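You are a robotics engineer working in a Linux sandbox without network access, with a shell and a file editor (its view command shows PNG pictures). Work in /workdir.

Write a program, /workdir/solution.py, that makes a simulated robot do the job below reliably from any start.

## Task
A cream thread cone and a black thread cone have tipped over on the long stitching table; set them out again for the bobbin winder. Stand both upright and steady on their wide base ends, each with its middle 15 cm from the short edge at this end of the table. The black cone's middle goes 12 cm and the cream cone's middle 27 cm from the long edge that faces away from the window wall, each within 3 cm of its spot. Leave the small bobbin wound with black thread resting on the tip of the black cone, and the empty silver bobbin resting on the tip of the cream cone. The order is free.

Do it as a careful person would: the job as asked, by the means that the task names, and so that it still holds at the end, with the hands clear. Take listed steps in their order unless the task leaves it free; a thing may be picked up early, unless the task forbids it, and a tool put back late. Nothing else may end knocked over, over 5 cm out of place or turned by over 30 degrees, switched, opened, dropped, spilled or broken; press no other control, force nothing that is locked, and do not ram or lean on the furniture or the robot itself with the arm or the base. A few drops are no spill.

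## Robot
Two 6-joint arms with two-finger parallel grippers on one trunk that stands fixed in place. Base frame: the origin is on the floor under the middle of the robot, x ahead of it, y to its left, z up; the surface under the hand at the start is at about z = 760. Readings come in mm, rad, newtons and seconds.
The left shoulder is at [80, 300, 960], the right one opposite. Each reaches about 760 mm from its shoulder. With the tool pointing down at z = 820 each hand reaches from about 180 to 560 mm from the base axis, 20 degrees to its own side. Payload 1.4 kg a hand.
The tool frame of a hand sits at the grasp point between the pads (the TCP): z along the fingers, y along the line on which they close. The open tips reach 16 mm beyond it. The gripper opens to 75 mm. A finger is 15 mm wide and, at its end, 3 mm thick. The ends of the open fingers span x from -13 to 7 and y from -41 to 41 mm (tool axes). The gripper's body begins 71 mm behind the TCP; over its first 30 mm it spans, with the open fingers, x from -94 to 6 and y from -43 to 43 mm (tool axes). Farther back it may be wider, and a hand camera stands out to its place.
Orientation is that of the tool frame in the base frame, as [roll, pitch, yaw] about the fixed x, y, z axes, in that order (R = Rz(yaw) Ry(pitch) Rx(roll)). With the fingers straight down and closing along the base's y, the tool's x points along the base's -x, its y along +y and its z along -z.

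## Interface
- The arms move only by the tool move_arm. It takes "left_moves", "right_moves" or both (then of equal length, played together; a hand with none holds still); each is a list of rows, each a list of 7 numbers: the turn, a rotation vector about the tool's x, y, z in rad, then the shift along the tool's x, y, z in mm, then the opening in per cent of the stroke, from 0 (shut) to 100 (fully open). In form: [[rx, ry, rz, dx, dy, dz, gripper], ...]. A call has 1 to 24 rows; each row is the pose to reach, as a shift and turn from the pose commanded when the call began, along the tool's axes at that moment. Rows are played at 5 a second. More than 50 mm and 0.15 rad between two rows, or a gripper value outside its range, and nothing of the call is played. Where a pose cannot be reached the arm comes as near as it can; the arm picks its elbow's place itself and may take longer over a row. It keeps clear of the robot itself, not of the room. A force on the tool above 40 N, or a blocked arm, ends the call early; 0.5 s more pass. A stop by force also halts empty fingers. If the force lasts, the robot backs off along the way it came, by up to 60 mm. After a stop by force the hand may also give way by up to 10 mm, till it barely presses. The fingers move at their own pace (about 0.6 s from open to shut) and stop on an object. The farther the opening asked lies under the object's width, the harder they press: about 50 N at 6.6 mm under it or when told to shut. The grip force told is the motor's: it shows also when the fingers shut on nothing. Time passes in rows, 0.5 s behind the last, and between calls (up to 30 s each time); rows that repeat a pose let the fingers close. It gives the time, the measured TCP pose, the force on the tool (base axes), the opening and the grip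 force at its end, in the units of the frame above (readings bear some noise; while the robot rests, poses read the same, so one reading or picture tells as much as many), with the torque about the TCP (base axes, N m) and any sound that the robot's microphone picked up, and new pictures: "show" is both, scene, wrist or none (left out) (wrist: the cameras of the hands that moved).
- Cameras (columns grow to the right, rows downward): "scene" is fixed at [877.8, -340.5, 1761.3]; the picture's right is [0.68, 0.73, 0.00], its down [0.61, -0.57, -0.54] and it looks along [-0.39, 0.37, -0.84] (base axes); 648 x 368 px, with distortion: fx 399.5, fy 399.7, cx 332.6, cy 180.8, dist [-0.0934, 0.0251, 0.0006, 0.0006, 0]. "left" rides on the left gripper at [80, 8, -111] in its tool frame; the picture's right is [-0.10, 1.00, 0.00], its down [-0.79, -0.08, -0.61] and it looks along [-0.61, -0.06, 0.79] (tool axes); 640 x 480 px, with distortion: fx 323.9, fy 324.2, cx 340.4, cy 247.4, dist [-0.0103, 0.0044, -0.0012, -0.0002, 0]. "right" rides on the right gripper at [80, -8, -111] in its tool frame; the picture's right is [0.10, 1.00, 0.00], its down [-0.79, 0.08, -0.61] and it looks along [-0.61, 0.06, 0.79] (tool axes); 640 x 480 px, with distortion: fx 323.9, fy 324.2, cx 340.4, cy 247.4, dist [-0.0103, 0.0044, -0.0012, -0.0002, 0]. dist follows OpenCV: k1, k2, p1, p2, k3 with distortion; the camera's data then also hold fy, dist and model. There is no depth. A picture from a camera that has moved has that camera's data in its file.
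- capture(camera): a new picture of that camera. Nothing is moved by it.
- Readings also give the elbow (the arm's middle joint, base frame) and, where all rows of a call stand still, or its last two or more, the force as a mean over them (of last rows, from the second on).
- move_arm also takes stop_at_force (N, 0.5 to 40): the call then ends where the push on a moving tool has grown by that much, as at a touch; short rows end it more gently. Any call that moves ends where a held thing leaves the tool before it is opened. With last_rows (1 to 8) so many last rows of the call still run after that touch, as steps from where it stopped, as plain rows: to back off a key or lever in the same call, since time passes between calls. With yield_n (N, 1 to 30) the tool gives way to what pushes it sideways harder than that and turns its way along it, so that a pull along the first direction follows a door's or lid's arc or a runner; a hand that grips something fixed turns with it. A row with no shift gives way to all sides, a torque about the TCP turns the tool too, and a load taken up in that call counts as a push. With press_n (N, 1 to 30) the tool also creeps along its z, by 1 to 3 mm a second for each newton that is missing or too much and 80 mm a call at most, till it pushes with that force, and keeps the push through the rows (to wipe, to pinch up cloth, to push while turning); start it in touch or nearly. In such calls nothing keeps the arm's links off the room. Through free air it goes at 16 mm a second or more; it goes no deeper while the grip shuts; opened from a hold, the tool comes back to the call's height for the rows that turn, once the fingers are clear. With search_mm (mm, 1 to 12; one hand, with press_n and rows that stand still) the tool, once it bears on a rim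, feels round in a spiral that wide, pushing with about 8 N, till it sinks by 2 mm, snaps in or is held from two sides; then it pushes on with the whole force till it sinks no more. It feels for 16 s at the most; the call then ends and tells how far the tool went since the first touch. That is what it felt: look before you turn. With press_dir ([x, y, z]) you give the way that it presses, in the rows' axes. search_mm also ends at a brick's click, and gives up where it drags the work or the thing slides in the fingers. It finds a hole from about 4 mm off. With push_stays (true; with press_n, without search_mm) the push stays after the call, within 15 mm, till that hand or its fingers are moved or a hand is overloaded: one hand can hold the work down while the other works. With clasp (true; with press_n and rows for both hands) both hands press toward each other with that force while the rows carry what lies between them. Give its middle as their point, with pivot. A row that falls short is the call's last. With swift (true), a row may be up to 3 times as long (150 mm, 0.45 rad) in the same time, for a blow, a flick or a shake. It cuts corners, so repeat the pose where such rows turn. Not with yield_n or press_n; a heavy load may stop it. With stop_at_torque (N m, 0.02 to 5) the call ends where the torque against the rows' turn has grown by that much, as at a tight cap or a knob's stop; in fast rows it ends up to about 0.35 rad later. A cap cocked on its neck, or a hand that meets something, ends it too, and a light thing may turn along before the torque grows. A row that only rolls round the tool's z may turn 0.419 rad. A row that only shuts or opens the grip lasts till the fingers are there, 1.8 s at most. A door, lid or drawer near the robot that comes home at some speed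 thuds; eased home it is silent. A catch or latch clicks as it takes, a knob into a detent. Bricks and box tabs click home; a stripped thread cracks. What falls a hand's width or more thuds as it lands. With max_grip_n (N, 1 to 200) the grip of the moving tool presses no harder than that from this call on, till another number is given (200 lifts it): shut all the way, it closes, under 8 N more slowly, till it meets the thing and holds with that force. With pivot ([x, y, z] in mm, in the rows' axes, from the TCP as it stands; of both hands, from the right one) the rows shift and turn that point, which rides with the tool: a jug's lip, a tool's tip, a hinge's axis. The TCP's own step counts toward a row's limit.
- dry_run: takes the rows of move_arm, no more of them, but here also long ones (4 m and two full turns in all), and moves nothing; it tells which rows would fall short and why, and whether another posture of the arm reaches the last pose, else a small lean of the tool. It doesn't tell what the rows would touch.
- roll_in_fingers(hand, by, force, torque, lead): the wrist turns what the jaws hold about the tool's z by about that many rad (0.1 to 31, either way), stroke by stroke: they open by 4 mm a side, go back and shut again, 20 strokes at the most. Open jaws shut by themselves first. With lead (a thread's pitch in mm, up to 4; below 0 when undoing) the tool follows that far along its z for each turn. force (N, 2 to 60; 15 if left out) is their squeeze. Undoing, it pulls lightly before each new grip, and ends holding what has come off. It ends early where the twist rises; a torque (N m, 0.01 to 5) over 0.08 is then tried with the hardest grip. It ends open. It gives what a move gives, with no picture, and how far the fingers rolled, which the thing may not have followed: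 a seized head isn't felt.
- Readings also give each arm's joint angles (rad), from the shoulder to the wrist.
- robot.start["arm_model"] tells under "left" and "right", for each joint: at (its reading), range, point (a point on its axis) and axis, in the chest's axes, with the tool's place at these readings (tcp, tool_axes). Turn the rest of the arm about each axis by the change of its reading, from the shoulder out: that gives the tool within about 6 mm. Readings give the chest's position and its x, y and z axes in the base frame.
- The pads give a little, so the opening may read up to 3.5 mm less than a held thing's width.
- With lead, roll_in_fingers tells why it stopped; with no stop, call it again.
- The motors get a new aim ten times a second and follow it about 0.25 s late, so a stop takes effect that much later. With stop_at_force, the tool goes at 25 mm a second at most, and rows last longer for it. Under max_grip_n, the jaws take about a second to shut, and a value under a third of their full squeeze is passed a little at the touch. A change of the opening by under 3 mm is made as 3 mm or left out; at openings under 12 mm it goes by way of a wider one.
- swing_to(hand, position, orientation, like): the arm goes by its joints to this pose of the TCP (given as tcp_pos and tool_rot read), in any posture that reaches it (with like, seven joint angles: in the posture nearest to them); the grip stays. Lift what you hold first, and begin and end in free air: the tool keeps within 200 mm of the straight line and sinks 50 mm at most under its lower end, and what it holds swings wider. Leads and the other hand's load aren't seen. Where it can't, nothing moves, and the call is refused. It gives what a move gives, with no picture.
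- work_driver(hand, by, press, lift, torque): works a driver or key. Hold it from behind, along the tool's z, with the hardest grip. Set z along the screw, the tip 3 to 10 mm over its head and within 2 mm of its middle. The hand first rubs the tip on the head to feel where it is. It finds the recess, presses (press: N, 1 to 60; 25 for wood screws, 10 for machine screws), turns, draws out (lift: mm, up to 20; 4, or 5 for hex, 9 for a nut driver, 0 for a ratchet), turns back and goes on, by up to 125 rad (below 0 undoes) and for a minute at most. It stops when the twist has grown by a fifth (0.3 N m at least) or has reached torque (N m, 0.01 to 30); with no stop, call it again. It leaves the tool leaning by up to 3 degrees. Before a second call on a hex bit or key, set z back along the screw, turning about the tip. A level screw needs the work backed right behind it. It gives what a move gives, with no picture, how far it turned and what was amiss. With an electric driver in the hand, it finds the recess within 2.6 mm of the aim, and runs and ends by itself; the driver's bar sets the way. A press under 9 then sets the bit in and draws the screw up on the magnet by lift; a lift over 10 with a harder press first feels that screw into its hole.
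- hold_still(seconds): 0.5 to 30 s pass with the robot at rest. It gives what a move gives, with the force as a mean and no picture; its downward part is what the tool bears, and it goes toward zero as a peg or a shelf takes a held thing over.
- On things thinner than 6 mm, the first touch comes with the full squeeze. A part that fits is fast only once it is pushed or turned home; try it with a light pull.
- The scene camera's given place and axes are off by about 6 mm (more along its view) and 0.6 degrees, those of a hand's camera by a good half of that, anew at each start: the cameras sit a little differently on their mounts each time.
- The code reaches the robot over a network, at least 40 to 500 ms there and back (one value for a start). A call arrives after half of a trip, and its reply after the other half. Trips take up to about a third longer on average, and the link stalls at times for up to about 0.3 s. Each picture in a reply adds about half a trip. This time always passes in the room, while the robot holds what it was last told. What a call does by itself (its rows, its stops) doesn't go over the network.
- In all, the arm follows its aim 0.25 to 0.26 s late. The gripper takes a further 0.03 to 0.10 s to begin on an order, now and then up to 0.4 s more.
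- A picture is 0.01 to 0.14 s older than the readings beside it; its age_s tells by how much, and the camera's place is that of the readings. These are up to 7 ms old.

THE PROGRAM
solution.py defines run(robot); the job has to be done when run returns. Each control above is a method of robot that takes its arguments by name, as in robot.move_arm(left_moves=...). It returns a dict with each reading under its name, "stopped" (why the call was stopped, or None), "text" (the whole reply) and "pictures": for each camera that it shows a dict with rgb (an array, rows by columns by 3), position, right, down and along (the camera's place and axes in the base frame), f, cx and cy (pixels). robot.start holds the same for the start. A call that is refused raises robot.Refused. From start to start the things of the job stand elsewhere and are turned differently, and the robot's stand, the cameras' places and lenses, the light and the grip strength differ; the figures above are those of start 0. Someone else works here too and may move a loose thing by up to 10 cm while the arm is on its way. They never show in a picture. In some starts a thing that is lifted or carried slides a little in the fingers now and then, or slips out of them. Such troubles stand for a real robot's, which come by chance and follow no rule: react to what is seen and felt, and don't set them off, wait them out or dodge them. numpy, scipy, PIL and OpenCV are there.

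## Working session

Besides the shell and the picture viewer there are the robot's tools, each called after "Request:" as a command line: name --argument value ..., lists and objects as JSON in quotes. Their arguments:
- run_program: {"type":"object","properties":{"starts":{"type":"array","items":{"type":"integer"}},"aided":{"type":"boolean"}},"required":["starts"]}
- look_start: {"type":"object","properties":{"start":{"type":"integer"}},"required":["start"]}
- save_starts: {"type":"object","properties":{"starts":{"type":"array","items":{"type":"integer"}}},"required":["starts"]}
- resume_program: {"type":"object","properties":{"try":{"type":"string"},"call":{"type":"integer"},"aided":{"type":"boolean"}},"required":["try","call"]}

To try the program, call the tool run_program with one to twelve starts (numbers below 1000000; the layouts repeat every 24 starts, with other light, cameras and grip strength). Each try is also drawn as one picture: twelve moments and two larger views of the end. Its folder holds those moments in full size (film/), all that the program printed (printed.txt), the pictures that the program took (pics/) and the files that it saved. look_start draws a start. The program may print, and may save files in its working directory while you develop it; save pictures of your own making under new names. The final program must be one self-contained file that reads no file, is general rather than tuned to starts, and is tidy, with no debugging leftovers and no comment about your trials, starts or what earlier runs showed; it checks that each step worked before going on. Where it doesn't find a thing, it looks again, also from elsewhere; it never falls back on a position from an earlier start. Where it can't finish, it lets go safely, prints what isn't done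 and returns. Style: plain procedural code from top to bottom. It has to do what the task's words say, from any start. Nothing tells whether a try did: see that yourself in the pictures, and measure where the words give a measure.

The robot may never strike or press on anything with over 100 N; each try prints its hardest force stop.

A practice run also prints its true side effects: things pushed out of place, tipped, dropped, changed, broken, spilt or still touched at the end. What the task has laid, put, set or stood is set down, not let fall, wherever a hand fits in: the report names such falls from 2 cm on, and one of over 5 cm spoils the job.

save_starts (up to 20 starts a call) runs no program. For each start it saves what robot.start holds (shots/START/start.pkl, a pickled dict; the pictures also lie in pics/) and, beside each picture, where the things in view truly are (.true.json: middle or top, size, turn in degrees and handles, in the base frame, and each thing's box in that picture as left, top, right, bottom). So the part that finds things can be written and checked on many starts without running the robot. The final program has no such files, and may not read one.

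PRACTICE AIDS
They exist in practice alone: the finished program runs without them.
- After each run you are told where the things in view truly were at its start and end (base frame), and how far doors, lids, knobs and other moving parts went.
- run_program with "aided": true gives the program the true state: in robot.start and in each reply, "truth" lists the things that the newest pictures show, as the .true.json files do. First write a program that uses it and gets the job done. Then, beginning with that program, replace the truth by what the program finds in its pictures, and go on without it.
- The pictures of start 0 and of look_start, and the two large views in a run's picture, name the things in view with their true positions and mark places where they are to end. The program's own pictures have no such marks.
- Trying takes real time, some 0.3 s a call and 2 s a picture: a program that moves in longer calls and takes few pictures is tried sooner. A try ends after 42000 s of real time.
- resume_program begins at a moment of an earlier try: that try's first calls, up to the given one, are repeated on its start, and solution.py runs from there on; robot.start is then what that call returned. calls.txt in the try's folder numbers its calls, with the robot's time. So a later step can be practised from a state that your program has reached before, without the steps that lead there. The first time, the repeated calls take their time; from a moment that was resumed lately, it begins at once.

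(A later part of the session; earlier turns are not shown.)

Request:
run_program --starts '[540,541,542,543,544,545,546,547,548,549,550,551]'

```text
start 540: the program ran to its end; ended at 469 s after 272 calls; force stops 0; side effects: none; picture: runs/050_start540/film.png
truly, at the start (base frame, mm): thread cone middle [633.0, -50.0, 787.0], turned -90.0 degrees; thread cone middle [634.0, 65.0, 787.0], turned -90.0 degrees; empty bobbin middle [504.0, -98.0, 766.0], turned -65.0 degrees; bobbin middle [394.0, 94.0, 765.0], turned 79.0 degrees; thread cone middle [797.0, -290.0, 822.0], turned 29.0 degrees
truly, at the end (base frame, mm): thread cone middle [407.0, -119.0, 822.0], turned -133.0 degrees; thread cone middle [398.0, 26.0, 822.0], turned -18.0 degrees; empty bobbin middle [408.0, -119.0, 891.0], turned -65.0 degrees; bobbin middle [398.0, 26.0, 890.0], turned 64.0 degrees

start 541: the program ran to its end; ended at 478 s after 298 calls; force stops 0; side effects: none; picture: runs/050_start541/film.png
truly, at the start (base frame, mm): thread cone middle [633.0, -50.0, 787.0], turned -90.0 degrees; thread cone middle [634.0, 65.0, 787.0], turned -90.0 degrees; empty bobbin middle [562.0, -249.0, 766.0], turned -88.0 degrees; bobbin middle [319.0, 82.0, 765.0], turned 86.0 degrees; thread cone middle [785.0, -290.0, 822.0], turned 29.0 degrees
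truly, at the end (base frame, mm): thread cone middle [396.0, -114.0, 822.0], turned -117.0 degrees; thread cone middle [391.0, 22.0, 822.0], turned -67.0 degrees; empty bobbin middle [396.0, -114.0, 891.0], turned -133.0 degrees; bobbin middle [393.0, 23.0, 890.0], turned 37.0 degrees
Setback: the black cone stands 19 mm off its spot.
Setback: the right arm stopped: stopped in row 9 (right hand): the held thing left the tool; the commanded pose is now the measured one.
Setback: the empty bobbin is not where it was.

start 542: the program ran to its end; ended at 333 s after 206 calls; force stops 0; side effects: none; picture: runs/050_start542/film.png
truly, at the start (base frame, mm): thread cone middle [633.0, 0.0, 787.0], turned -90.0 degrees; thread cone middle [634.0, 115.0, 787.0], turned -90.0 degrees; empty bobbin middle [618.0, -83.0, 766.0], turned 72.0 degrees; bobbin middle [495.0, 101.0, 765.0], turned -25.0 degrees
truly, at the end (base frame, mm): thread cone middle [395.0, -80.0, 822.0], turned -127.0 degrees; thread cone middle [404.0, 78.0, 822.0], turned 10.0 degrees; empty bobbin middle [397.0, -79.0, 891.0], turned 56.0 degrees; bobbin middle [404.0, 76.0, 890.0], turned -81.0 degrees

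start 543: the program ran to its end; ended at 279 s after 191 calls; force stops 0; side effects: none; picture: runs/050_start543/film.png
truly, at the start (base frame, mm): thread cone middle [633.0, -50.0, 787.0], turned -90.0 degrees; thread cone middle [634.0, 65.0, 787.0], turned -90.0 degrees; empty bobbin middle [585.0, -298.0, 766.0], turned -25.0 degrees; bobbin middle [552.0, 66.0, 765.0], turned 109.0 degrees
truly, at the end (base frame, mm): thread cone middle [411.0, -137.0, 822.0], turned -128.0 degrees; thread cone middle [401.0, 23.0, 822.0], turned -19.0 degrees; empty bobbin middle [412.0, -135.0, 891.0], turned -33.0 degrees; bobbin middle [405.0, 22.0, 890.0], turned 125.0 degrees

start 544: the program ran to its end; ended at 311 s after 194 calls; force stops 0; side effects: none; picture: runs/050_start544/film.png
truly, at the start (base frame, mm): thread cone middle [633.0, -102.0, 787.0], turned -91.0 degrees; thread cone middle [634.0, 17.0, 787.0], turned -90.0 degrees; empty bobbin middle [590.0, -161.0, 766.0], turned 26.0 degrees; bobbin middle [612.0, 50.0, 765.0], turned 65.0 degrees
truly, at the end (base frame, mm): thread cone middle [392.0, -178.0, 822.0], turned -146.0 degrees; thread cone middle [409.0, -15.0, 822.0], turned -17.0 degrees; empty bobbin middle [393.0, -176.0, 891.0], turned 11.0 degrees; bobbin middle [412.0, -15.0, 890.0], turned 85.0 degrees

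start 545: the program ran to its end; ended at 553 s after 313 calls; force stops 0; side effects: none; picture: runs/050_start545/film.png
truly, at the start (base frame, mm): thread cone middle [633.0, -50.0, 787.0], turned -90.0 degrees; thread cone middle [634.0, 65.0, 787.0], turned -90.0 degrees; empty bobbin middle [517.0, -127.0, 766.0], turned -69.0 degrees; bobbin middle [387.0, 94.0, 765.0], turned 138.0 degrees; thread cone middle [784.0, -290.0, 822.0], turned 29.0 degrees
truly, at the end (base frame, mm): thread cone middle [398.0, -120.0, 822.0], turned -177.0 degrees; thread cone middle [408.0, 35.0, 822.0], turned -18.0 degrees; empty bobbin middle [398.0, -121.0, 891.0], turned -102.0 degrees; bobbin middle [409.0, 36.0, 890.0], turned 113.0 degrees
Setback: the cream cone stands 22 mm off its spot.
Setback: the wound bobbin is not where it was.

start 546: the program ran to its end; ended at 468 s after 320 calls; force stops 0; side effects: none; picture: runs/050_start546/film.png
truly, at the start (base frame, mm): thread cone middle [633.0, -50.0, 787.0], turned -90.0 degrees; thread cone middle [634.0, 63.0, 787.0], turned -90.0 degrees; empty bobbin middle [644.0, -312.0, 766.0], turned -143.0 degrees; bobbin middle [659.0, 98.0, 765.0], turned 27.0 degrees
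truly, at the end (base frame, mm): thread cone middle [399.0, -118.0, 822.0], turned -136.0 degrees; third stitching row table top top [2450.0, -150.0, 760.0], turned -180.0 degrees; thread cone middle [393.0, 23.0, 822.0], turned -59.0 degrees; empty bobbin middle [399.0, -117.0, 891.0], turned -87.0 degrees; bobbin middle [393.0, 23.0, 890.0], turned -44.0 degrees
Setback: the black cone stands 18 mm off its spot.
Setback: the wound bobbin is not where it was.

start 547: the program ran to its end; ended at 358 s after 235 calls; force stops 0; side effects: none; picture: runs/050_start547/film.png
truly, at the start (base frame, mm): thread cone middle [633.0, -100.0, 787.0], turned -90.0 degrees; thread cone middle [634.0, 15.0, 787.0], turned -90.0 degrees; empty bobbin middle [591.0, -360.0, 766.0], turned -99.0 degrees; bobbin middle [623.0, -39.0, 765.0], turned -129.0 degrees
truly, at the end (base frame, mm): thread cone middle [397.0, -176.0, 822.0], turned -141.0 degrees; thread cone middle [397.0, -16.0, 822.0], turned -19.0 degrees; empty bobbin middle [397.0, -175.0, 891.0], turned -107.0 degrees; bobbin middle [396.0, -16.0, 890.0], turned -144.0 degrees

start 548: the program ran to its end; ended at 328 s after 213 calls; force stops 0; side effects: none; picture: runs/050_start548/film.png
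truly, at the start (base frame, mm): thread cone middle [633.0, -50.0, 787.0], turned -90.0 degrees; thread cone middle [634.0, 65.0, 787.0], turned -90.0 degrees; empty bobbin middle [343.0, -306.0, 766.0], turned 28.0 degrees; bobbin middle [294.0, 122.0, 765.0], turned 30.0 degrees; thread cone middle [754.0, -290.0, 822.0], turned 29.0 degrees; thread cone middle [834.0, -290.0, 822.0], turned 12.0 degrees
truly, at the end (base frame, mm): thread cone middle [393.0, -124.0, 822.0], turned -130.0 degrees; thread cone middle [398.0, 27.0, 822.0], turned -18.0 degrees; empty bobbin middle [393.0, -124.0, 891.0], turned 20.0 degrees; bobbin middle [399.0, 28.0, 890.0], turned -12.0 degrees

start 549: the program ran to its end; ended at 346 s after 225 calls; force stops 0; side effects: none; picture: runs/050_start549/film.png
truly, at the start (base frame, mm): thread cone middle [633.0, 0.0, 787.0], turned -90.0 degrees; thread cone middle [634.0, 115.0, 787.0], turned -90.0 degrees; empty bobbin middle [366.0, -282.0, 766.0], turned -51.0 degrees; bobbin middle [312.0, 62.0, 765.0], turned -111.0 degrees; thread cone middle [685.0, -240.0, 822.0], turned 29.0 degrees; thread cone middle [765.0, -240.0, 822.0], turned 12.0 degrees
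truly, at the end (base frame, mm): thread cone middle [406.0, -67.0, 822.0], turned -130.0 degrees; thread cone middle [395.0, 77.0, 822.0], turned -18.0 degrees; empty bobbin middle [404.0, -67.0, 891.0], turned -34.0 degrees; bobbin middle [394.0, 76.0, 890.0], turned -141.0 degrees

start 550: the program ran to its end; ended at 413 s after 240 calls; force stops 0; side effects: none; picture: runs/050_start550/film.png
truly, at the start (base frame, mm): thread cone middle [633.0, -100.0, 787.0], turned -90.0 degrees; thread cone middle [634.0, 15.0, 787.0], turned -90.0 degrees; empty bobbin middle [423.0, -357.0, 766.0], turned 151.0 degrees; bobbin middle [307.0, -61.0, 765.0], turned -163.0 degrees; thread cone middle [699.0, -340.0, 822.0], turned 29.0 degrees; thread cone middle [779.0, -340.0, 822.0], turned 12.0 degrees
truly, at the end (base frame, mm): thread cone middle [402.0, -166.0, 822.0], turned -149.0 degrees; thread cone middle [406.0, -21.0, 822.0], turned -132.0 degrees; empty bobbin middle [401.0, -169.0, 891.0], turned 143.0 degrees; bobbin middle [407.0, -21.0, 890.0], turned 140.0 degrees

start 551: the program ran to its end; ended at 278 s after 191 calls; force stops 0; side effects: none; picture: runs/050_start551/film.png
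truly, at the start (base frame, mm): thread cone middle [583.0, 0.0, 787.0], turned -90.0 degrees; thread cone middle [584.0, 115.0, 787.0], turned -90.0 degrees; empty bobbin middle [502.0, -23.0, 766.0], turned 174.0 degrees; bobbin middle [268.0, 154.0, 765.0], turned 30.0 degrees; thread cone middle [757.0, -240.0, 822.0], turned 29.0 degrees
truly, at the end (base frame, mm): thread cone middle [352.0, -76.0, 822.0], turned -124.0 degrees; thread cone middle [359.0, 74.0, 822.0], turned -16.0 degrees; empty bobbin middle [352.0, -74.0, 891.0], turned 178.0 degrees; bobbin middle [358.0, 73.0, 890.0], turned -26.0 degrees
```

```bash
cd /workdir/dev; cmp final_050.py ../solution.py && echo same; cat res.py; echo '[(540,(407,-119),(398,26),(408,-119),(398,26)),(541,(396,-114),(391,22),(396,-114),(393,23)),(542,(395,-80),(404,78),(397,-79),(404,76)),(543,(411,-137),(401,23),(412,-135),(405,22)),(544,(392,-178),(409,-15),(393,-176),(412,-15)),(545,(398,-120),(408,35),(398,-121),(409,36)),(546,(399,-118),(393,23),(399,-117),(393,23)),(547,(397,-176),(397,-16),(397,-175),(396,-16)),(548,(393,-124),(398,27),(393,-124),(399,28)),(549,(406,-67),(395,77),(404,-67),(394,76)),(550,(402,-166),(406,-21),(401,-169),(407,-21)),(551,(352,-76),(359,74),(352,-74),(358,73))]' | python3 res.py; ls ../runs/050_start543/film; cat mont.py
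```

```text
same
"""res.py: paste of run_program text on stdin -> distances from the goals"""
import sys,re,numpy as np
Y={1:200,8:200,14:200,21:200,6:100,11:100,16:100,19:100,22:100,10:200,23:200};X={10:300,23:200}
for s,cream,black,e,w in eval(sys.stdin.read()):
    c=np.array([X.get(s%24,250),Y.get(s%24,150)])
    print(s,'cream %.0f'%np.linalg.norm(np.array(cream)-c-[150,-270]),'black %.0f'%np.linalg.norm(np.array(black)-c-[150,-120]),'bobbins off tip %.0f %.0f'%(np.linalg.norm(np.array(e)-cream),np.linalg.norm(np.array(w)-black)))
540 cream 7 black 4 bobbins off tip 1 0
541 cream 7 black 12 bobbins off tip 0 2
542 cream 11 black 4 bobbins off tip 2 2
543 cream 20 black 7 bobbins off tip 2 4
544 cream 11 black 10 bobbins off tip 2 3
545 cream 2 black 9 bobbins off tip 1 1
546 cream 2 black 10 bobbins off tip 1 0
547 cream 7 black 5 bobbins off tip 1 1
548 cream 8 black 4 bobbins off tip 0 1
549 cream 7 black 6 bobbins off tip 2 1
550 cream 4 black 6 bobbins off tip 3 1
551 cream 6 black 11 bobbins off tip 2 1
00_0s.png
01_20s.png
02_43s.png
03_62s.png
04_78s.png
05_103s.png
06_119s.png
07_143s.png
08_171s.png
09_205s.png
10_242s.png
11_279s.png
import sys,cv2,numpy as np
def mont(ims,cols,w=None):
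    w=w or ims[0].shape[1]
    ims=[cv2.resize(i,(w,int(round(i.shape[0]*w/i.shape[1]))),interpolation=cv2.INTER_AREA if w<i.shape[1] else cv2.INTER_CUBIC) for i in ims]
    h=max(i.shape[0] for i in ims)
    ims=[cv2.copyMakeBorder(i,0,h-i.shape[0],0,0,0) for i in ims]
    while len(ims)%cols: ims.append(ims[0]*0)
    return np.vstack([np.hstack(ims[k:k+cols]) for k in range(0,len(ims),cols)])
if __name__=='__main__':
    # mont.py cols width [crop=x0,y0,x1,y1] files...
    cols,w=int(sys.argv[1]),int(sys.argv[2]);fs=sys.argv[3:];crop=None
    if fs[0].startswith('crop='): crop=list(map(int,fs.pop(0)[5:].split(',')))
    ims=[]
    for f in fs:
        i=cv2.imread(f)
        if crop: i=i[crop[1]:crop[3],crop[0]:crop[2]]
        i=mont([i],1,w)
        cv2.putText(i,f.split('/')[-1][:-4],(5,15),0,0.5,(0,0,255),1);ims.append(i)
    cv2.imwrite('/workdir/pics/m.png',mont(ims,cols))
```

```bash
cd /workdir; python3 dev/mont.py 4 480 $(for s in $(seq 540 551); do ls runs/050_start$s/film/11_*.png; done)
```

```text
(no output)
```

View /workdir/pics/m.png

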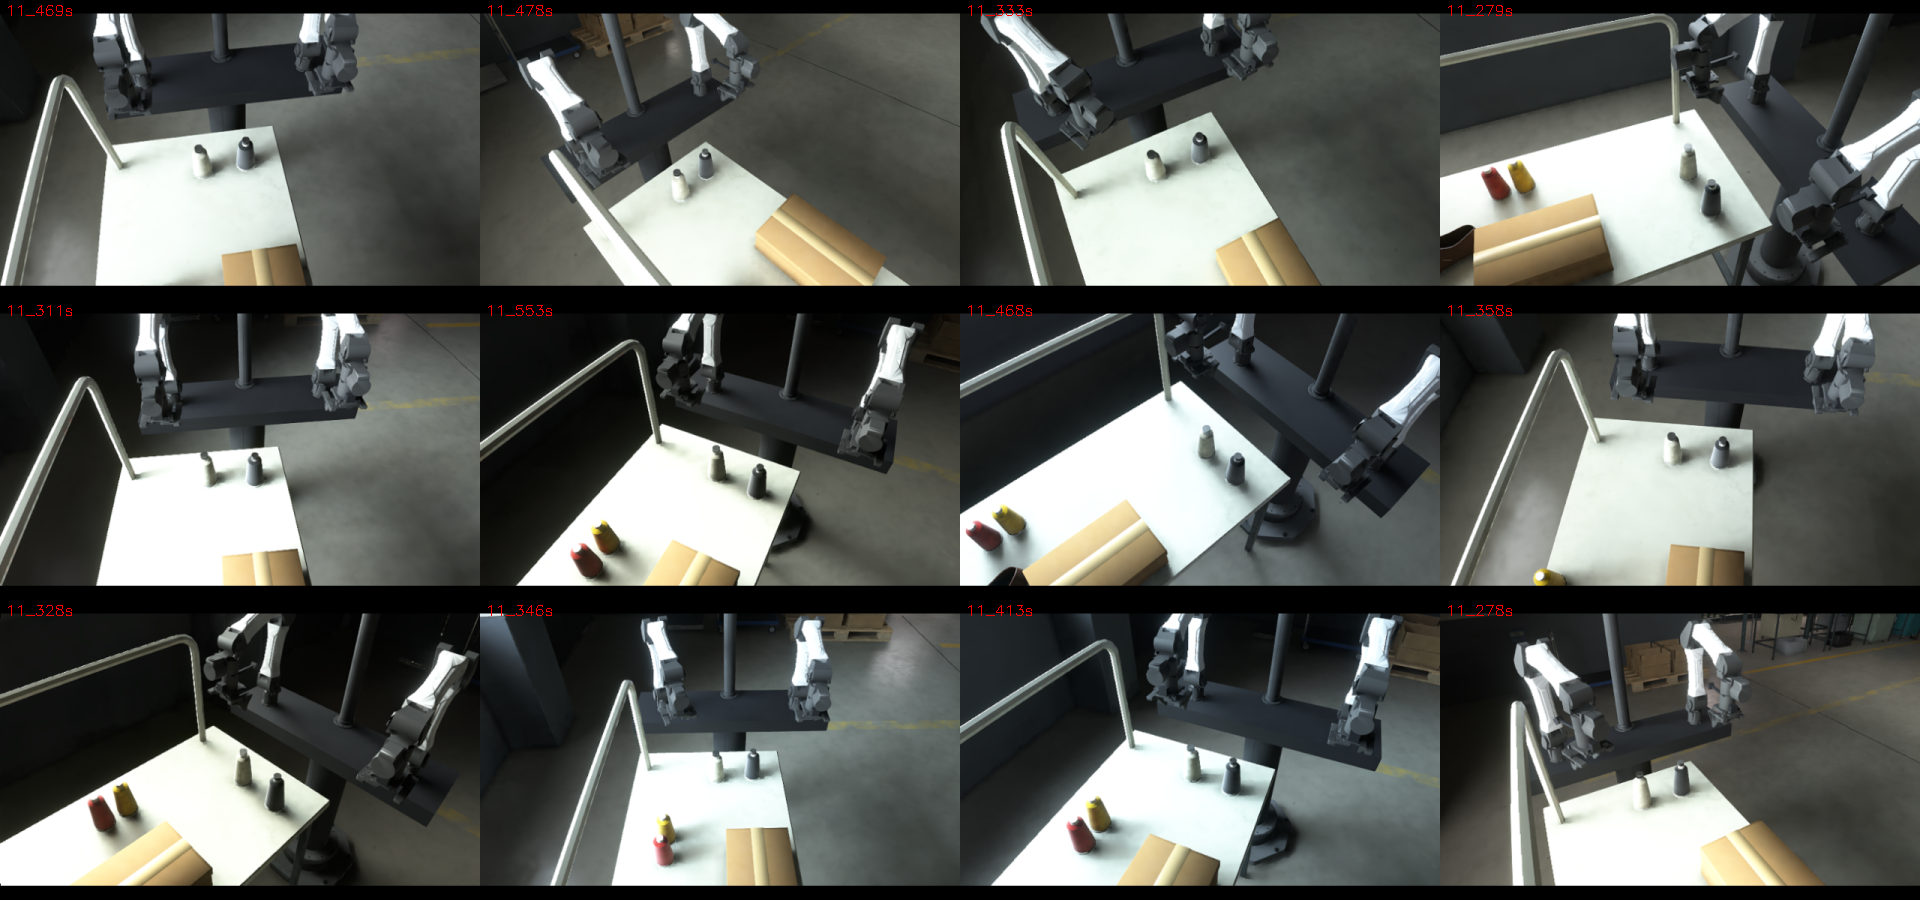

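Request:
run_program --starts '[552,553,554,555,556,557,558,559,560,561,562,563]'

```text
start 552: the program ran to its end; ended at 431 s after 259 calls; force stops 0; side effects: none; picture: runs/051_start552/film.png
truly, at the start (base frame, mm): thread cone middle [633.0, -50.0, 787.0], turned -90.0 degrees; thread cone middle [634.0, 65.0, 787.0], turned -90.0 degrees; empty bobbin middle [517.0, -350.0, 766.0], turned -13.0 degrees; bobbin middle [395.0, -58.0, 765.0], turned 120.0 degrees
truly, at the end (base frame, mm): thread cone middle [402.0, -130.0, 822.0], turned -139.0 degrees; thread cone middle [409.0, 37.0, 822.0], turned -19.0 degrees; empty bobbin middle [401.0, -129.0, 891.0], turned -102.0 degrees; bobbin middle [406.0, 37.0, 890.0], turned 67.0 degrees
Setback: the right arm stopped: stopped in row 1 (right hand): the held thing left the tool; the commanded pose is now the measured one.

start 553: the program ran to its end; ended at 382 s after 208 calls; force stops 0; side effects: none; picture: runs/051_start553/film.png
truly, at the start (base frame, mm): thread cone middle [633.0, 0.0, 787.0], turned -90.0 degrees; thread cone middle [634.0, 115.0, 787.0], turned -90.0 degrees; empty bobbin middle [658.0, -236.0, 766.0], turned -26.0 degrees; bobbin middle [583.0, 73.0, 765.0], turned 96.0 degrees
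truly, at the end (base frame, mm): thread cone middle [400.0, -82.0, 822.0], turned -139.0 degrees; thread cone middle [399.0, 79.0, 822.0], turned -5.0 degrees; empty bobbin middle [399.0, -83.0, 891.0], turned 4.0 degrees; bobbin middle [405.0, 77.0, 890.0], turned -158.0 degrees
Setback: the left arm stopped: stopped in row 7 (left hand): the held thing left the tool; the commanded pose is now the measured one.

start 554: the program ran to its end; ended at 337 s after 227 calls; force stops 0; side effects: none; picture: runs/051_start554/film.png
truly, at the start (base frame, mm): thread cone middle [633.0, -50.0, 787.0], turned -90.0 degrees; thread cone middle [634.0, 65.0, 787.0], turned -90.0 degrees; empty bobbin middle [290.0, -307.0, 766.0], turned -96.0 degrees; bobbin middle [330.0, -45.0, 765.0], turned -3.0 degrees; thread cone middle [657.0, -290.0, 822.0], turned 29.0 degrees; thread cone middle [737.0, -290.0, 822.0], turned 12.0 degrees
truly, at the end (base frame, mm): thread cone middle [392.0, -124.0, 822.0], turned -135.0 degrees; thread cone middle [382.0, 37.0, 822.0], turned -25.0 degrees; empty bobbin middle [392.0, -122.0, 891.0], turned -134.0 degrees; bobbin middle [382.0, 38.0, 890.0], turned -18.0 degrees; thread cone middle [657.0, -290.0, 822.0], turned 29.0 degrees

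start 555: the program ran to its end; ended at 407 s after 247 calls; force stops 0; side effects: none; picture: runs/051_start555/film.png
truly, at the start (base frame, mm): thread cone middle [633.0, -50.0, 787.0], turned -90.0 degrees; thread cone middle [634.0, 65.0, 787.0], turned -90.0 degrees; empty bobbin middle [519.0, -267.0, 766.0], turned -122.0 degrees; bobbin middle [280.0, 125.0, 765.0], turned -97.0 degrees; thread cone middle [744.0, -290.0, 822.0], turned 29.0 degrees; thread cone middle [824.0, -290.0, 822.0], turned 12.0 degrees
truly, at the end (base frame, mm): thread cone middle [408.0, -119.0, 822.0], turned -131.0 degrees; thread cone middle [396.0, 36.0, 822.0], turned 16.0 degrees; empty bobbin middle [411.0, -120.0, 891.0], turned -129.0 degrees; bobbin middle [394.0, 36.0, 890.0], turned -157.0 degrees
Setback: the left arm stopped: stopped in row 18 (left hand): the held thing left the tool; the commanded pose is now the measured one.
Setback: the wound bobbin is not where it was.

start 556: the program ran to its end; ended at 350 s after 195 calls; force stops 0; side effects: none; picture: runs/051_start556/film.png
truly, at the start (base frame, mm): thread cone middle [633.0, -50.0, 787.0], turned -90.0 degrees; thread cone middle [634.0, 65.0, 787.0], turned -90.0 degrees; empty bobbin middle [629.0, -115.0, 766.0], turned -167.0 degrees; bobbin middle [607.0, 28.0, 765.0], turned -9.0 degrees
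truly, at the end (base frame, mm): thread cone middle [398.0, -130.0, 822.0], turned -136.0 degrees; thread cone middle [405.0, 22.0, 822.0], turned -14.0 degrees; empty bobbin middle [397.0, -130.0, 891.0], turned -176.0 degrees; bobbin middle [405.0, 21.0, 890.0], turned 22.0 degrees

start 557: the program ran to its end; ended at 374 s after 245 calls; force stops 0; side effects: none; picture: runs/051_start557/film.png
truly, at the start (base frame, mm): thread cone middle [633.0, -50.0, 787.0], turned -90.0 degrees; thread cone middle [629.0, 69.0, 787.0], turned -91.0 degrees; empty bobbin middle [672.0, -270.0, 766.0], turned -121.0 degrees; bobbin middle [398.0, -40.0, 765.0], turned -146.0 degrees
truly, at the end (base frame, mm): thread cone middle [395.0, -118.0, 822.0], turned -131.0 degrees; thread cone middle [399.0, 23.0, 822.0], turned -16.0 degrees; empty bobbin middle [391.0, -118.0, 891.0], turned -129.0 degrees; bobbin middle [398.0, 23.0, 890.0], turned -172.0 degrees
Setback: the empty bobbin is not where it was.

start 558: the program ran to its end; ended at 461 s after 257 calls; force stops 0; side effects: none; picture: runs/051_start558/film.png
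truly, at the start (base frame, mm): thread cone middle [633.0, -100.0, 787.0], turned -90.0 degrees; thread cone middle [634.0, 15.0, 787.0], turned -90.0 degrees; empty bobbin middle [579.0, -157.0, 766.0], turned 174.0 degrees; bobbin middle [404.0, -97.0, 765.0], turned -66.0 degrees; thread cone middle [817.0, -340.0, 822.0], turned 29.0 degrees
truly, at the end (base frame, mm): thread cone middle [397.0, -169.0, 822.0], turned -141.0 degrees; thread cone middle [403.0, -16.0, 822.0], turned -18.0 degrees; empty bobbin middle [399.0, -168.0, 891.0], turned 151.0 degrees; bobbin middle [402.0, -17.0, 890.0], turned -114.0 degrees
Setback: the wound bobbin is not where it was.

start 559: the program ran to its end; ended at 336 s after 235 calls; force stops 0; side effects: none; picture: runs/051_start559/film.png
truly, at the start (base frame, mm): thread cone middle [633.0, -50.0, 787.0], turned -90.0 degrees; thread cone middle [634.0, 65.0, 787.0], turned -90.0 degrees; empty bobbin middle [477.0, -228.0, 766.0], turned 137.0 degrees; bobbin middle [423.0, 106.0, 765.0], turned -146.0 degrees; thread cone middle [703.0, -290.0, 822.0], turned 29.0 degrees; thread cone middle [783.0, -290.0, 822.0], turned 12.0 degrees
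truly, at the end (base frame, mm): thread cone middle [406.0, -119.0, 822.0], turned -133.0 degrees; thread cone middle [394.0, 38.0, 822.0], turned -22.0 degrees; empty bobbin middle [407.0, -118.0, 891.0], turned 122.0 degrees; bobbin middle [394.0, 38.0, 890.0], turned -146.0 degrees

start 560: the program ran to its end; ended at 526 s after 271 calls; force stops 0; side effects: none; picture: runs/051_start560/film.png
truly, at the start (base frame, mm): thread cone middle [633.0, 0.0, 787.0], turned -90.0 degrees; thread cone middle [634.0, 115.0, 787.0], turned -90.0 degrees; empty bobbin middle [406.0, -239.0, 766.0], turned 70.0 degrees; bobbin middle [319.0, -9.0, 765.0], turned 68.0 degrees; thread cone middle [670.0, -240.0, 822.0], turned 29.0 degrees; thread cone middle [750.0, -240.0, 822.0], turned 12.0 degrees
truly, at the end (base frame, mm): thread cone middle [406.0, -63.0, 822.0], turned -140.0 degrees; thread cone middle [391.0, 83.0, 822.0], turned -63.0 degrees; empty bobbin middle [406.0, -61.0, 891.0], turned 77.0 degrees; bobbin middle [394.0, 83.0, 890.0], turned 3.0 degrees; thread cone middle [670.0, -240.0, 822.0], turned 29.0 degrees
Setback: the black cone stands 21 mm off its spot.
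Setback: the empty bobbin is not where it was.

start 561: the program ran to its end; ended at 474 s after 301 calls; force stops 0; side effects: none; picture: runs/051_start561/film.png
truly, at the start (base frame, mm): thread cone middle [621.0, -9.0, 786.0], turned 124.0 degrees; thread cone middle [634.0, 67.0, 786.0], turned -90.0 degrees; empty bobbin middle [682.0, -76.0, 766.0], turned -52.0 degrees; bobbin middle [531.0, -12.0, 765.0], turned -51.0 degrees
truly, at the end (base frame, mm): thread cone middle [400.0, -118.0, 822.0], turned -53.0 degrees; thread cone middle [395.0, 34.0, 822.0], turned -31.0 degrees; empty bobbin middle [400.0, -116.0, 891.0], turned -100.0 degrees; bobbin middle [395.0, 33.0, 890.0], turned -118.0 degrees
Setback: there is no room to take the black cone.
Setback: a cone that stood on its spot has been moved.
Setback: the black cone stands 56 mm off its spot.

start 562: the program ran to its end; ended at 312 s after 203 calls; force stops 0; side effects: none; picture: runs/051_start562/film.png
truly, at the start (base frame, mm): thread cone middle [683.0, 0.0, 787.0], turned -90.0 degrees; thread cone middle [684.0, 115.0, 787.0], turned -90.0 degrees; empty bobbin middle [623.0, -82.0, 766.0], turned -25.0 degrees; bobbin middle [514.0, 167.0, 765.0], turned 100.0 degrees
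truly, at the end (base frame, mm): thread cone middle [458.0, -63.0, 822.0], turned -119.0 degrees; thread cone middle [451.0, 77.0, 822.0], turned -9.0 degrees; empty bobbin middle [457.0, -63.0, 891.0], turned -50.0 degrees; bobbin middle [451.0, 77.0, 890.0], turned 78.0 degrees

start 563: the program ran to its end; ended at 498 s after 262 calls; force stops 0; side effects: none; picture: runs/051_start563/film.png
truly, at the start (base frame, mm): thread cone middle [633.0, -100.0, 787.0], turned -90.0 degrees; thread cone middle [634.0, 15.0, 787.0], turned -90.0 degrees; empty bobbin middle [478.0, -255.0, 766.0], turned 98.0 degrees; bobbin middle [273.0, 70.0, 765.0], turned -109.0 degrees; thread cone middle [742.0, -340.0, 822.0], turned 29.0 degrees; thread cone middle [822.0, -340.0, 822.0], turned 12.0 degrees
truly, at the end (base frame, mm): thread cone middle [405.0, -163.0, 822.0], turned -136.0 degrees; thread cone middle [409.0, -19.0, 822.0], turned -17.0 degrees; empty bobbin middle [405.0, -162.0, 891.0], turned 78.0 degrees; bobbin middle [408.0, -20.0, 890.0], turned 180.0 degrees
Setback: the wound bobbin is not where it was.
```

```bash
cd /workdir/dev; cmp final_050.py ../solution.py && echo same; echo '[(552,(402,-130),(409,37),(401,-129),(406,37)),(553,(400,-82),(399,79),(399,-83),(405,77)),(554,(392,-124),(382,37),(392,-122),(382,38)),(555,(408,-119),(396,36),(411,-120),(394,36)),(556,(398,-130),(405,22),(397,-130),(405,21)),(557,(395,-118),(399,23),(391,-118),(398,23)),(558,(397,-169),(403,-16),(399,-168),(402,-17)),(559,(406,-119),(394,38),(407,-118),(394,38)),(560,(406,-63),(391,83),(406,-61),(394,83)),(561,(400,-118),(395,34),(400,-116),(395,33)),(562,(458,-63),(451,77),(457,-63),(451,77)),(563,(405,-163),(409,-19),(405,-162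),(408,-20))]' | python3 res.py; cd ..; python3 dev/mont.py 4 480 $(for s in $(seq 552 563); do ls runs/051_start$s/film/11_*.png; done); for s in 050_start541 051_start552 051_start553 051_start555; do echo == $s; grep -n -i -B2 -A2 "left the tool\|swing_to" runs/$s/calls.txt | cut -c1-220 | head -12; done; grep -il "thud\|leant" runs/05[01]_*/calls.txt runs/05[01]_*/printed.txt
```

```text
same
552 cream 10 black 11 bobbins off tip 1 3
553 cream 12 black 1 bobbins off tip 1 6
554 cream 9 black 19 bobbins off tip 2 1
555 cream 8 black 7 bobbins off tip 3 2
556 cream 10 black 9 bobbins off tip 1 1
557 cream 5 black 7 bobbins off tip 4 1
558 cream 3 black 5 bobbins off tip 2 1
559 cream 6 black 10 bobbins off tip 1 0
560 cream 9 black 9 bobbins off tip 2 3
561 cream 2 black 6 bobbins off tip 2 1
562 cream 11 black 3 bobbins off tip 1 0
563 cream 9 black 9 bobbins off tip 1 1
== 050_start541
90-90 164.7 s capture
91-91 168.8 s move_arm
92:92 169.6 s swing_to
93-93 172.1 s move_arm
94-94 175.8 s move_arm
== 051_start552
40-40 78.2 s capture
41-41 79.3 s move_arm
42:42 80.3 s swing_to
43-43 83.9 s move_arm
44-44 86.9 s move_arm
== 051_start553
30-30 72.4 s capture
31-31 75.3 s move_arm
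32:32 76.2 s swing_to
33-33 78.8 s move_arm
34-34 82.5 s move_arm
== 051_start555
30-30 69.9 s capture
31-31 75.2 s move_arm
32:32 76.0 s swing_to
33-33 78.1 s move_arm
34-34 82.1 s move_arm
```

View /workdir/pics/m.png

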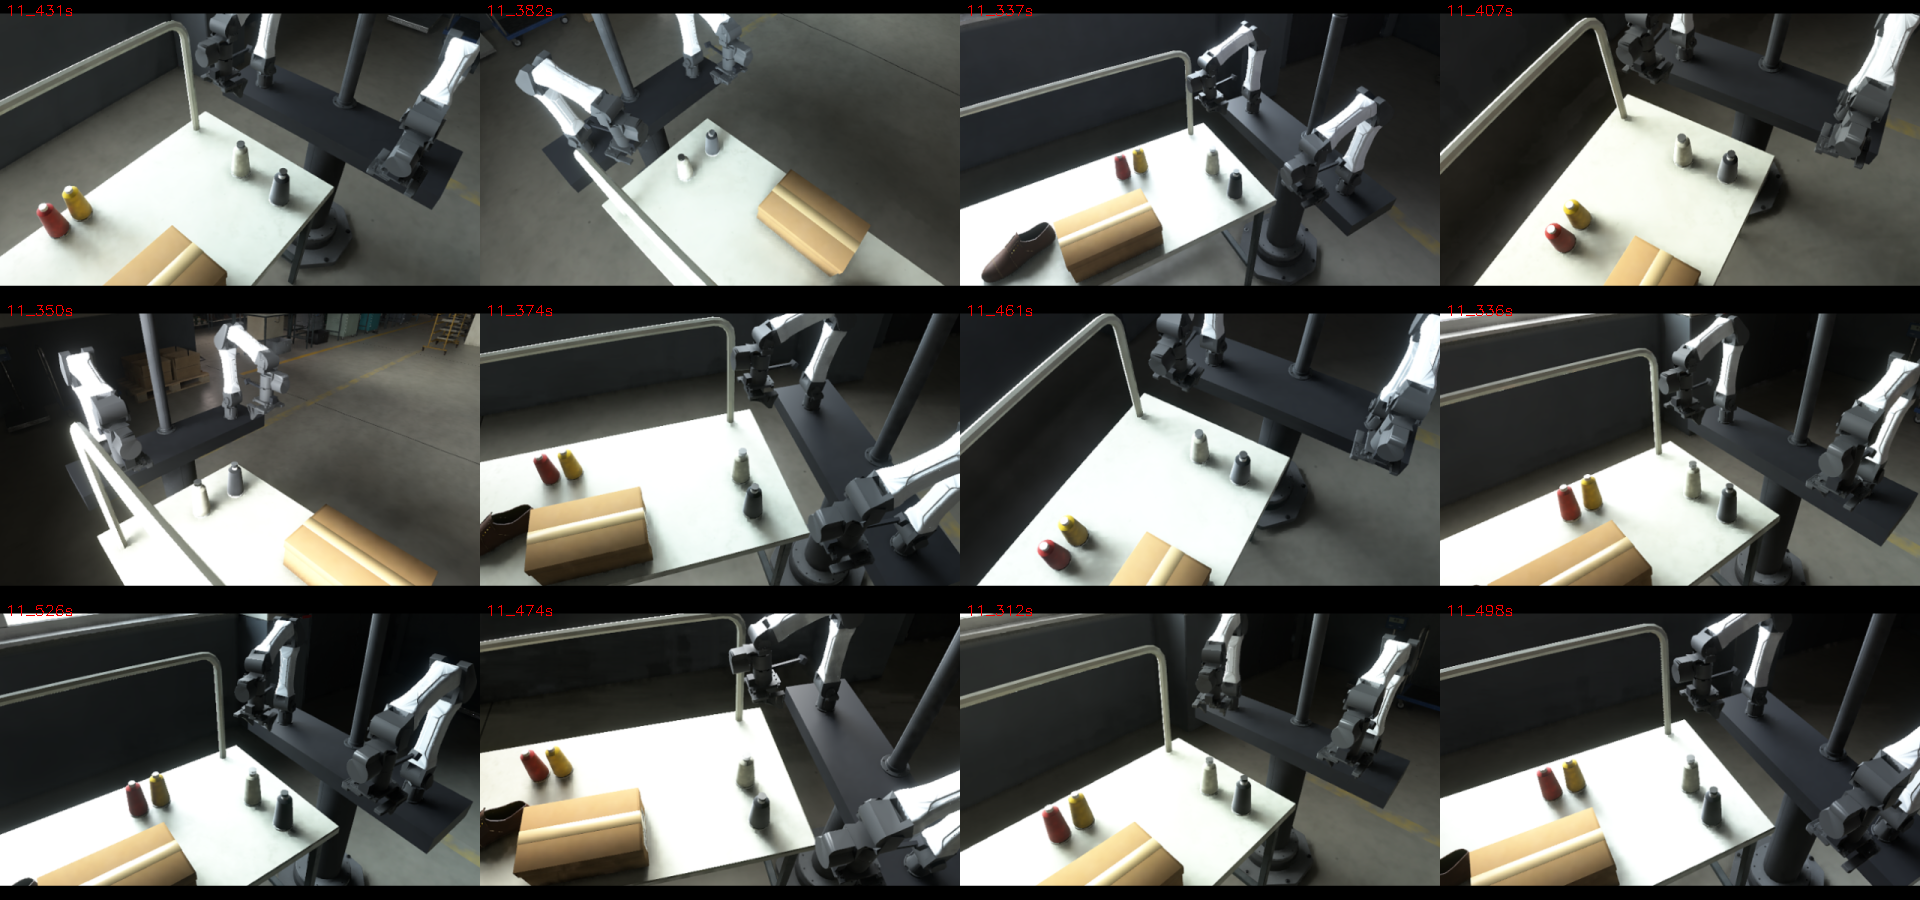

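```bash
cd /workdir; cat runs/051_start561/printed.txt; awk '{print}' runs/051_start561/calls.txt | sed -n 60,200p | tr '\n' ';' | cut -c1-4200; ls runs/051_start561/pics/*.png | sed 's/.*\///' | tr '\n' ' '; python3 dev/mont.py 4 480 runs/051_start561/film/*.png
```

```text
Setback: there is no room to take the black cone.
Setback: a cone that stood on its spot has been moved.
Setback: the black cone stands 56 mm off its spot.
60 128.7 s capture;61 128.9 s capture;62 133.6 s move_arm;63 138.5 s move_arm;64 138.7 s capture;65 138.9 s capture;66 146.0 s move_arm;67 146.1 s capture;68 146.4 s capture;69 149.2 s move_arm;70 149.3 s capture;71 149.5 s capture;72 152.3 s move_arm;73 152.4 s capture;74 152.7 s capture;75 153.9 s move_arm;76 156.1 s move_arm;77 158.3 s move_arm;78 158.5 s capture;79 158.7 s capture;80 162.7 s move_arm;81 166.4 s move_arm;82 166.5 s capture;83 166.8 s capture;84 169.8 s move_arm;85 170.6 s move_arm;86 170.8 s capture;87 171.9 s move_arm;88 173.2 s move_arm;89 176.0 s move_arm;90 176.2 s capture;91 176.4 s capture;92 181.5 s move_arm;93 185.8 s move_arm;94 185.9 s capture;95 186.1 s capture;96 191.6 s move_arm;97 191.8 s capture;98 192.0 s capture;99 197.5 s move_arm;100 200.8 s move_arm;101 200.9 s capture;102 201.2 s capture;103 205.0 s move_arm;104 205.2 s capture;105 205.4 s capture;106 208.9 s move_arm;107 209.1 s capture;108 209.3 s capture;109 212.2 s move_arm;110 212.3 s capture;111 212.6 s capture;112 215.4 s move_arm;113 215.6 s capture;114 215.8 s capture;115 219.2 s move_arm;116 219.4 s capture;117 219.6 s capture;118 224.0 s move_arm;119 224.1 s capture;120 224.3 s capture;121 228.8 s move_arm;122 228.9 s capture;123 229.1 s capture;124 233.6 s move_arm;125 237.5 s move_arm;126 237.6 s capture;127 237.9 s capture;128 246.3 s move_arm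;129 246.5 s capture;130 246.7 s capture;131 249.3 s move_arm;132 249.5 s capture;133 249.7 s capture;134 252.4 s move_arm;135 252.6 s capture;136 252.8 s capture;137 254.4 s move_arm;138 256.8 s move_arm;139 259.0 s move_arm;140 259.1 s capture;141 259.4 s capture;142 262.2 s move_arm;143 262.4 s capture;144 262.6 s capture;145 265.8 s move_arm;146 266.7 s move_arm;147 267.5 s move_arm;148 268.8 s move_arm;149 271.6 s move_arm;150 271.8 s capture;151 272.0 s capture;152 277.4 s move_arm;153 281.7 s move_arm;154 281.8 s capture;155 282.0 s capture;156 288.2 s move_arm;157 288.4 s capture;158 288.6 s capture;159 295.7 s move_arm;160 295.8 s capture;161 296.0 s capture;162 299.1 s move_arm;163 299.9 s move_arm;164 300.8 s move_arm;165 301.6 s move_arm;166 301.8 s capture;167 302.0 s capture;168 305.7 s move_arm;169 306.7 s move_arm;170 306.9 s capture;171 307.1 s capture;172 310.3 s move_arm;173 311.6 s move_arm;174 314.0 s move_arm;175 315.9 s move_arm;176 316.0 s capture;177 316.2 s capture;178 318.5 s move_arm;179 321.1 s move_arm;180 323.2 s move_arm;181 323.4 s capture;182 323.6 s capture;183 327.8 s move_arm;184 328.0 s capture;185 328.2 s capture;186 331.4 s move_arm;187 332.3 s move_arm;188 333.3 s move_arm;189 334.6 s move_arm;190 335.6 s move_arm;191 337.4 s move_arm;192 342.3 s move_arm;193 342.5 s capture;194 342.7 s capture;195 351.3 s move_arm;196 351.4 s capture;197 351.7 s capture;198 353.2 s move_arm;199 354.1 s move_arm;200 354.2 s capture;
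000_left.png 000_right.png 000_scene.png 004_scene.png 007_right.png 008_right.png 011_right.png 012_right.png 015_right.png 016_right.png 020_left.png 021_left.png 026_left.png 027_left.png 032_right.png 033_right.png 036_right.png 037_right.png 040_right.png 041_right.png 044_right.png 045_right.png 047_right.png 048_right.png 051_right.png 052_right.png 057_right.png 058_right.png 062_right.png 063_right.png 067_scene.png 071_right.png 072_right.png 076_right.png 077_right.png 081_left.png 082_left.png 085_left.png 086_left.png 088_left.png 089_left.png 091_left.png 092_left.png 097_left.png 098_left.png 102_left.png 103_left.png 106_scene.png 110_left.png 111_left.png 115_right.png 116_right.png 119_right.png 120_right.png 123_right.png 124_right.png 127_right.png 128_right.png 130_right.png 131_right.png 133_right.png 134_right.png 136_right.png 137_right.png 140_right.png 141_right.png 143_right.png 144_right.png 146_right.png 147_right.png 151_left.png 152_left.png 155_left.png 156_left.png 158_left.png 159_left.png 161_left.png 162_left.png 166_left.png 167_left.png 170_left.png 171_left.png 177_left.png 178_left.png 182_right.png 183_right.png 185_right.png 186_right.png 189_right.png 190_right.png 195_right.png 196_right.png 199_right.png 200_right.png 206_right.png 207_right.png 211_right.png 212_right.png 214_right.png 216_right.png 224_right.png 225_right.png 228_right.png 229_right.png 232_right.png 233_right.png 236_right.png 237_right.png 243_right.png 244_right.png 249_right.png 250_right.png 252_right.png 253_right.png 254_right.png 255_right.png 257_right.png 258_right.png 263_right.png 264_right.png 270_right.png 271_right.png 273_right.png 274_right.png 276_right.png 277_right.png 280_right.png 281_right.png 286_right.png 287_right.png 291_right.png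 292_right.png 294_right.png 295_right.png 296_right.png 297_right.png 299_right.png 300_right.png 311_right.png 312_right.png 317_right.png 318_right.png 323_right.png 324_right.png 326_right.png 327_right.png 330_right.png 331_right.png 333_right.png 334_right.png 336_right.png 337_right.png 
```

View /workdir/pics/m.png

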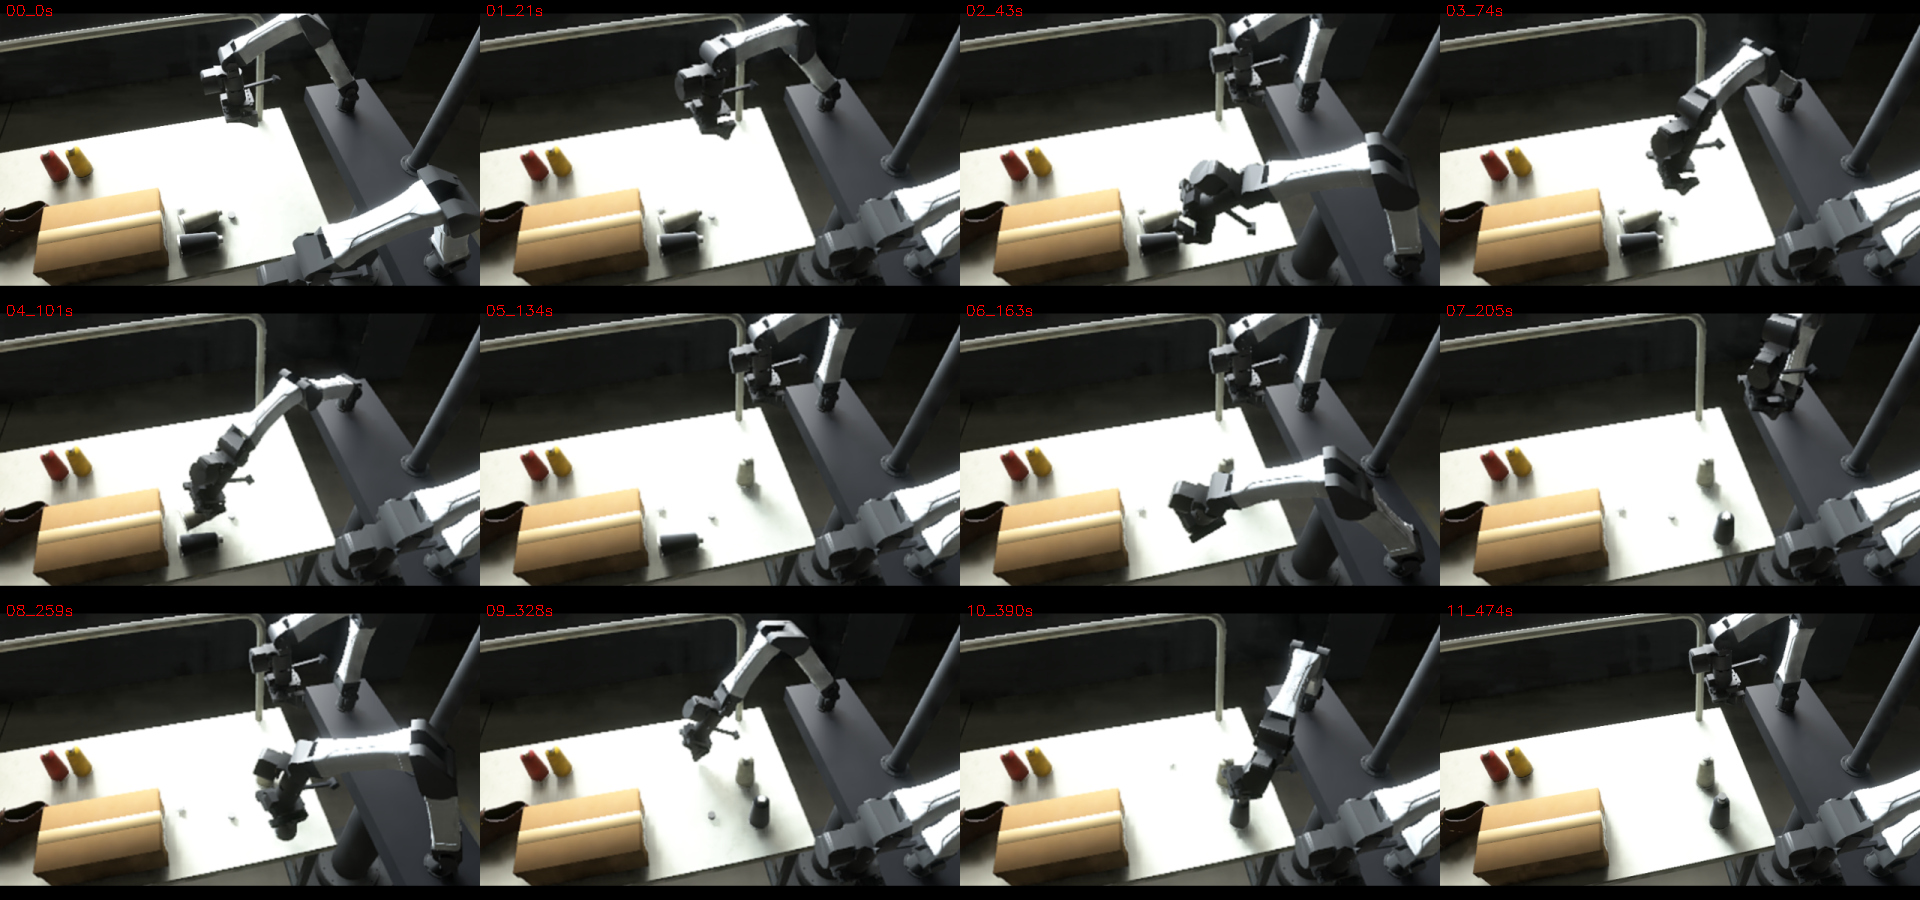

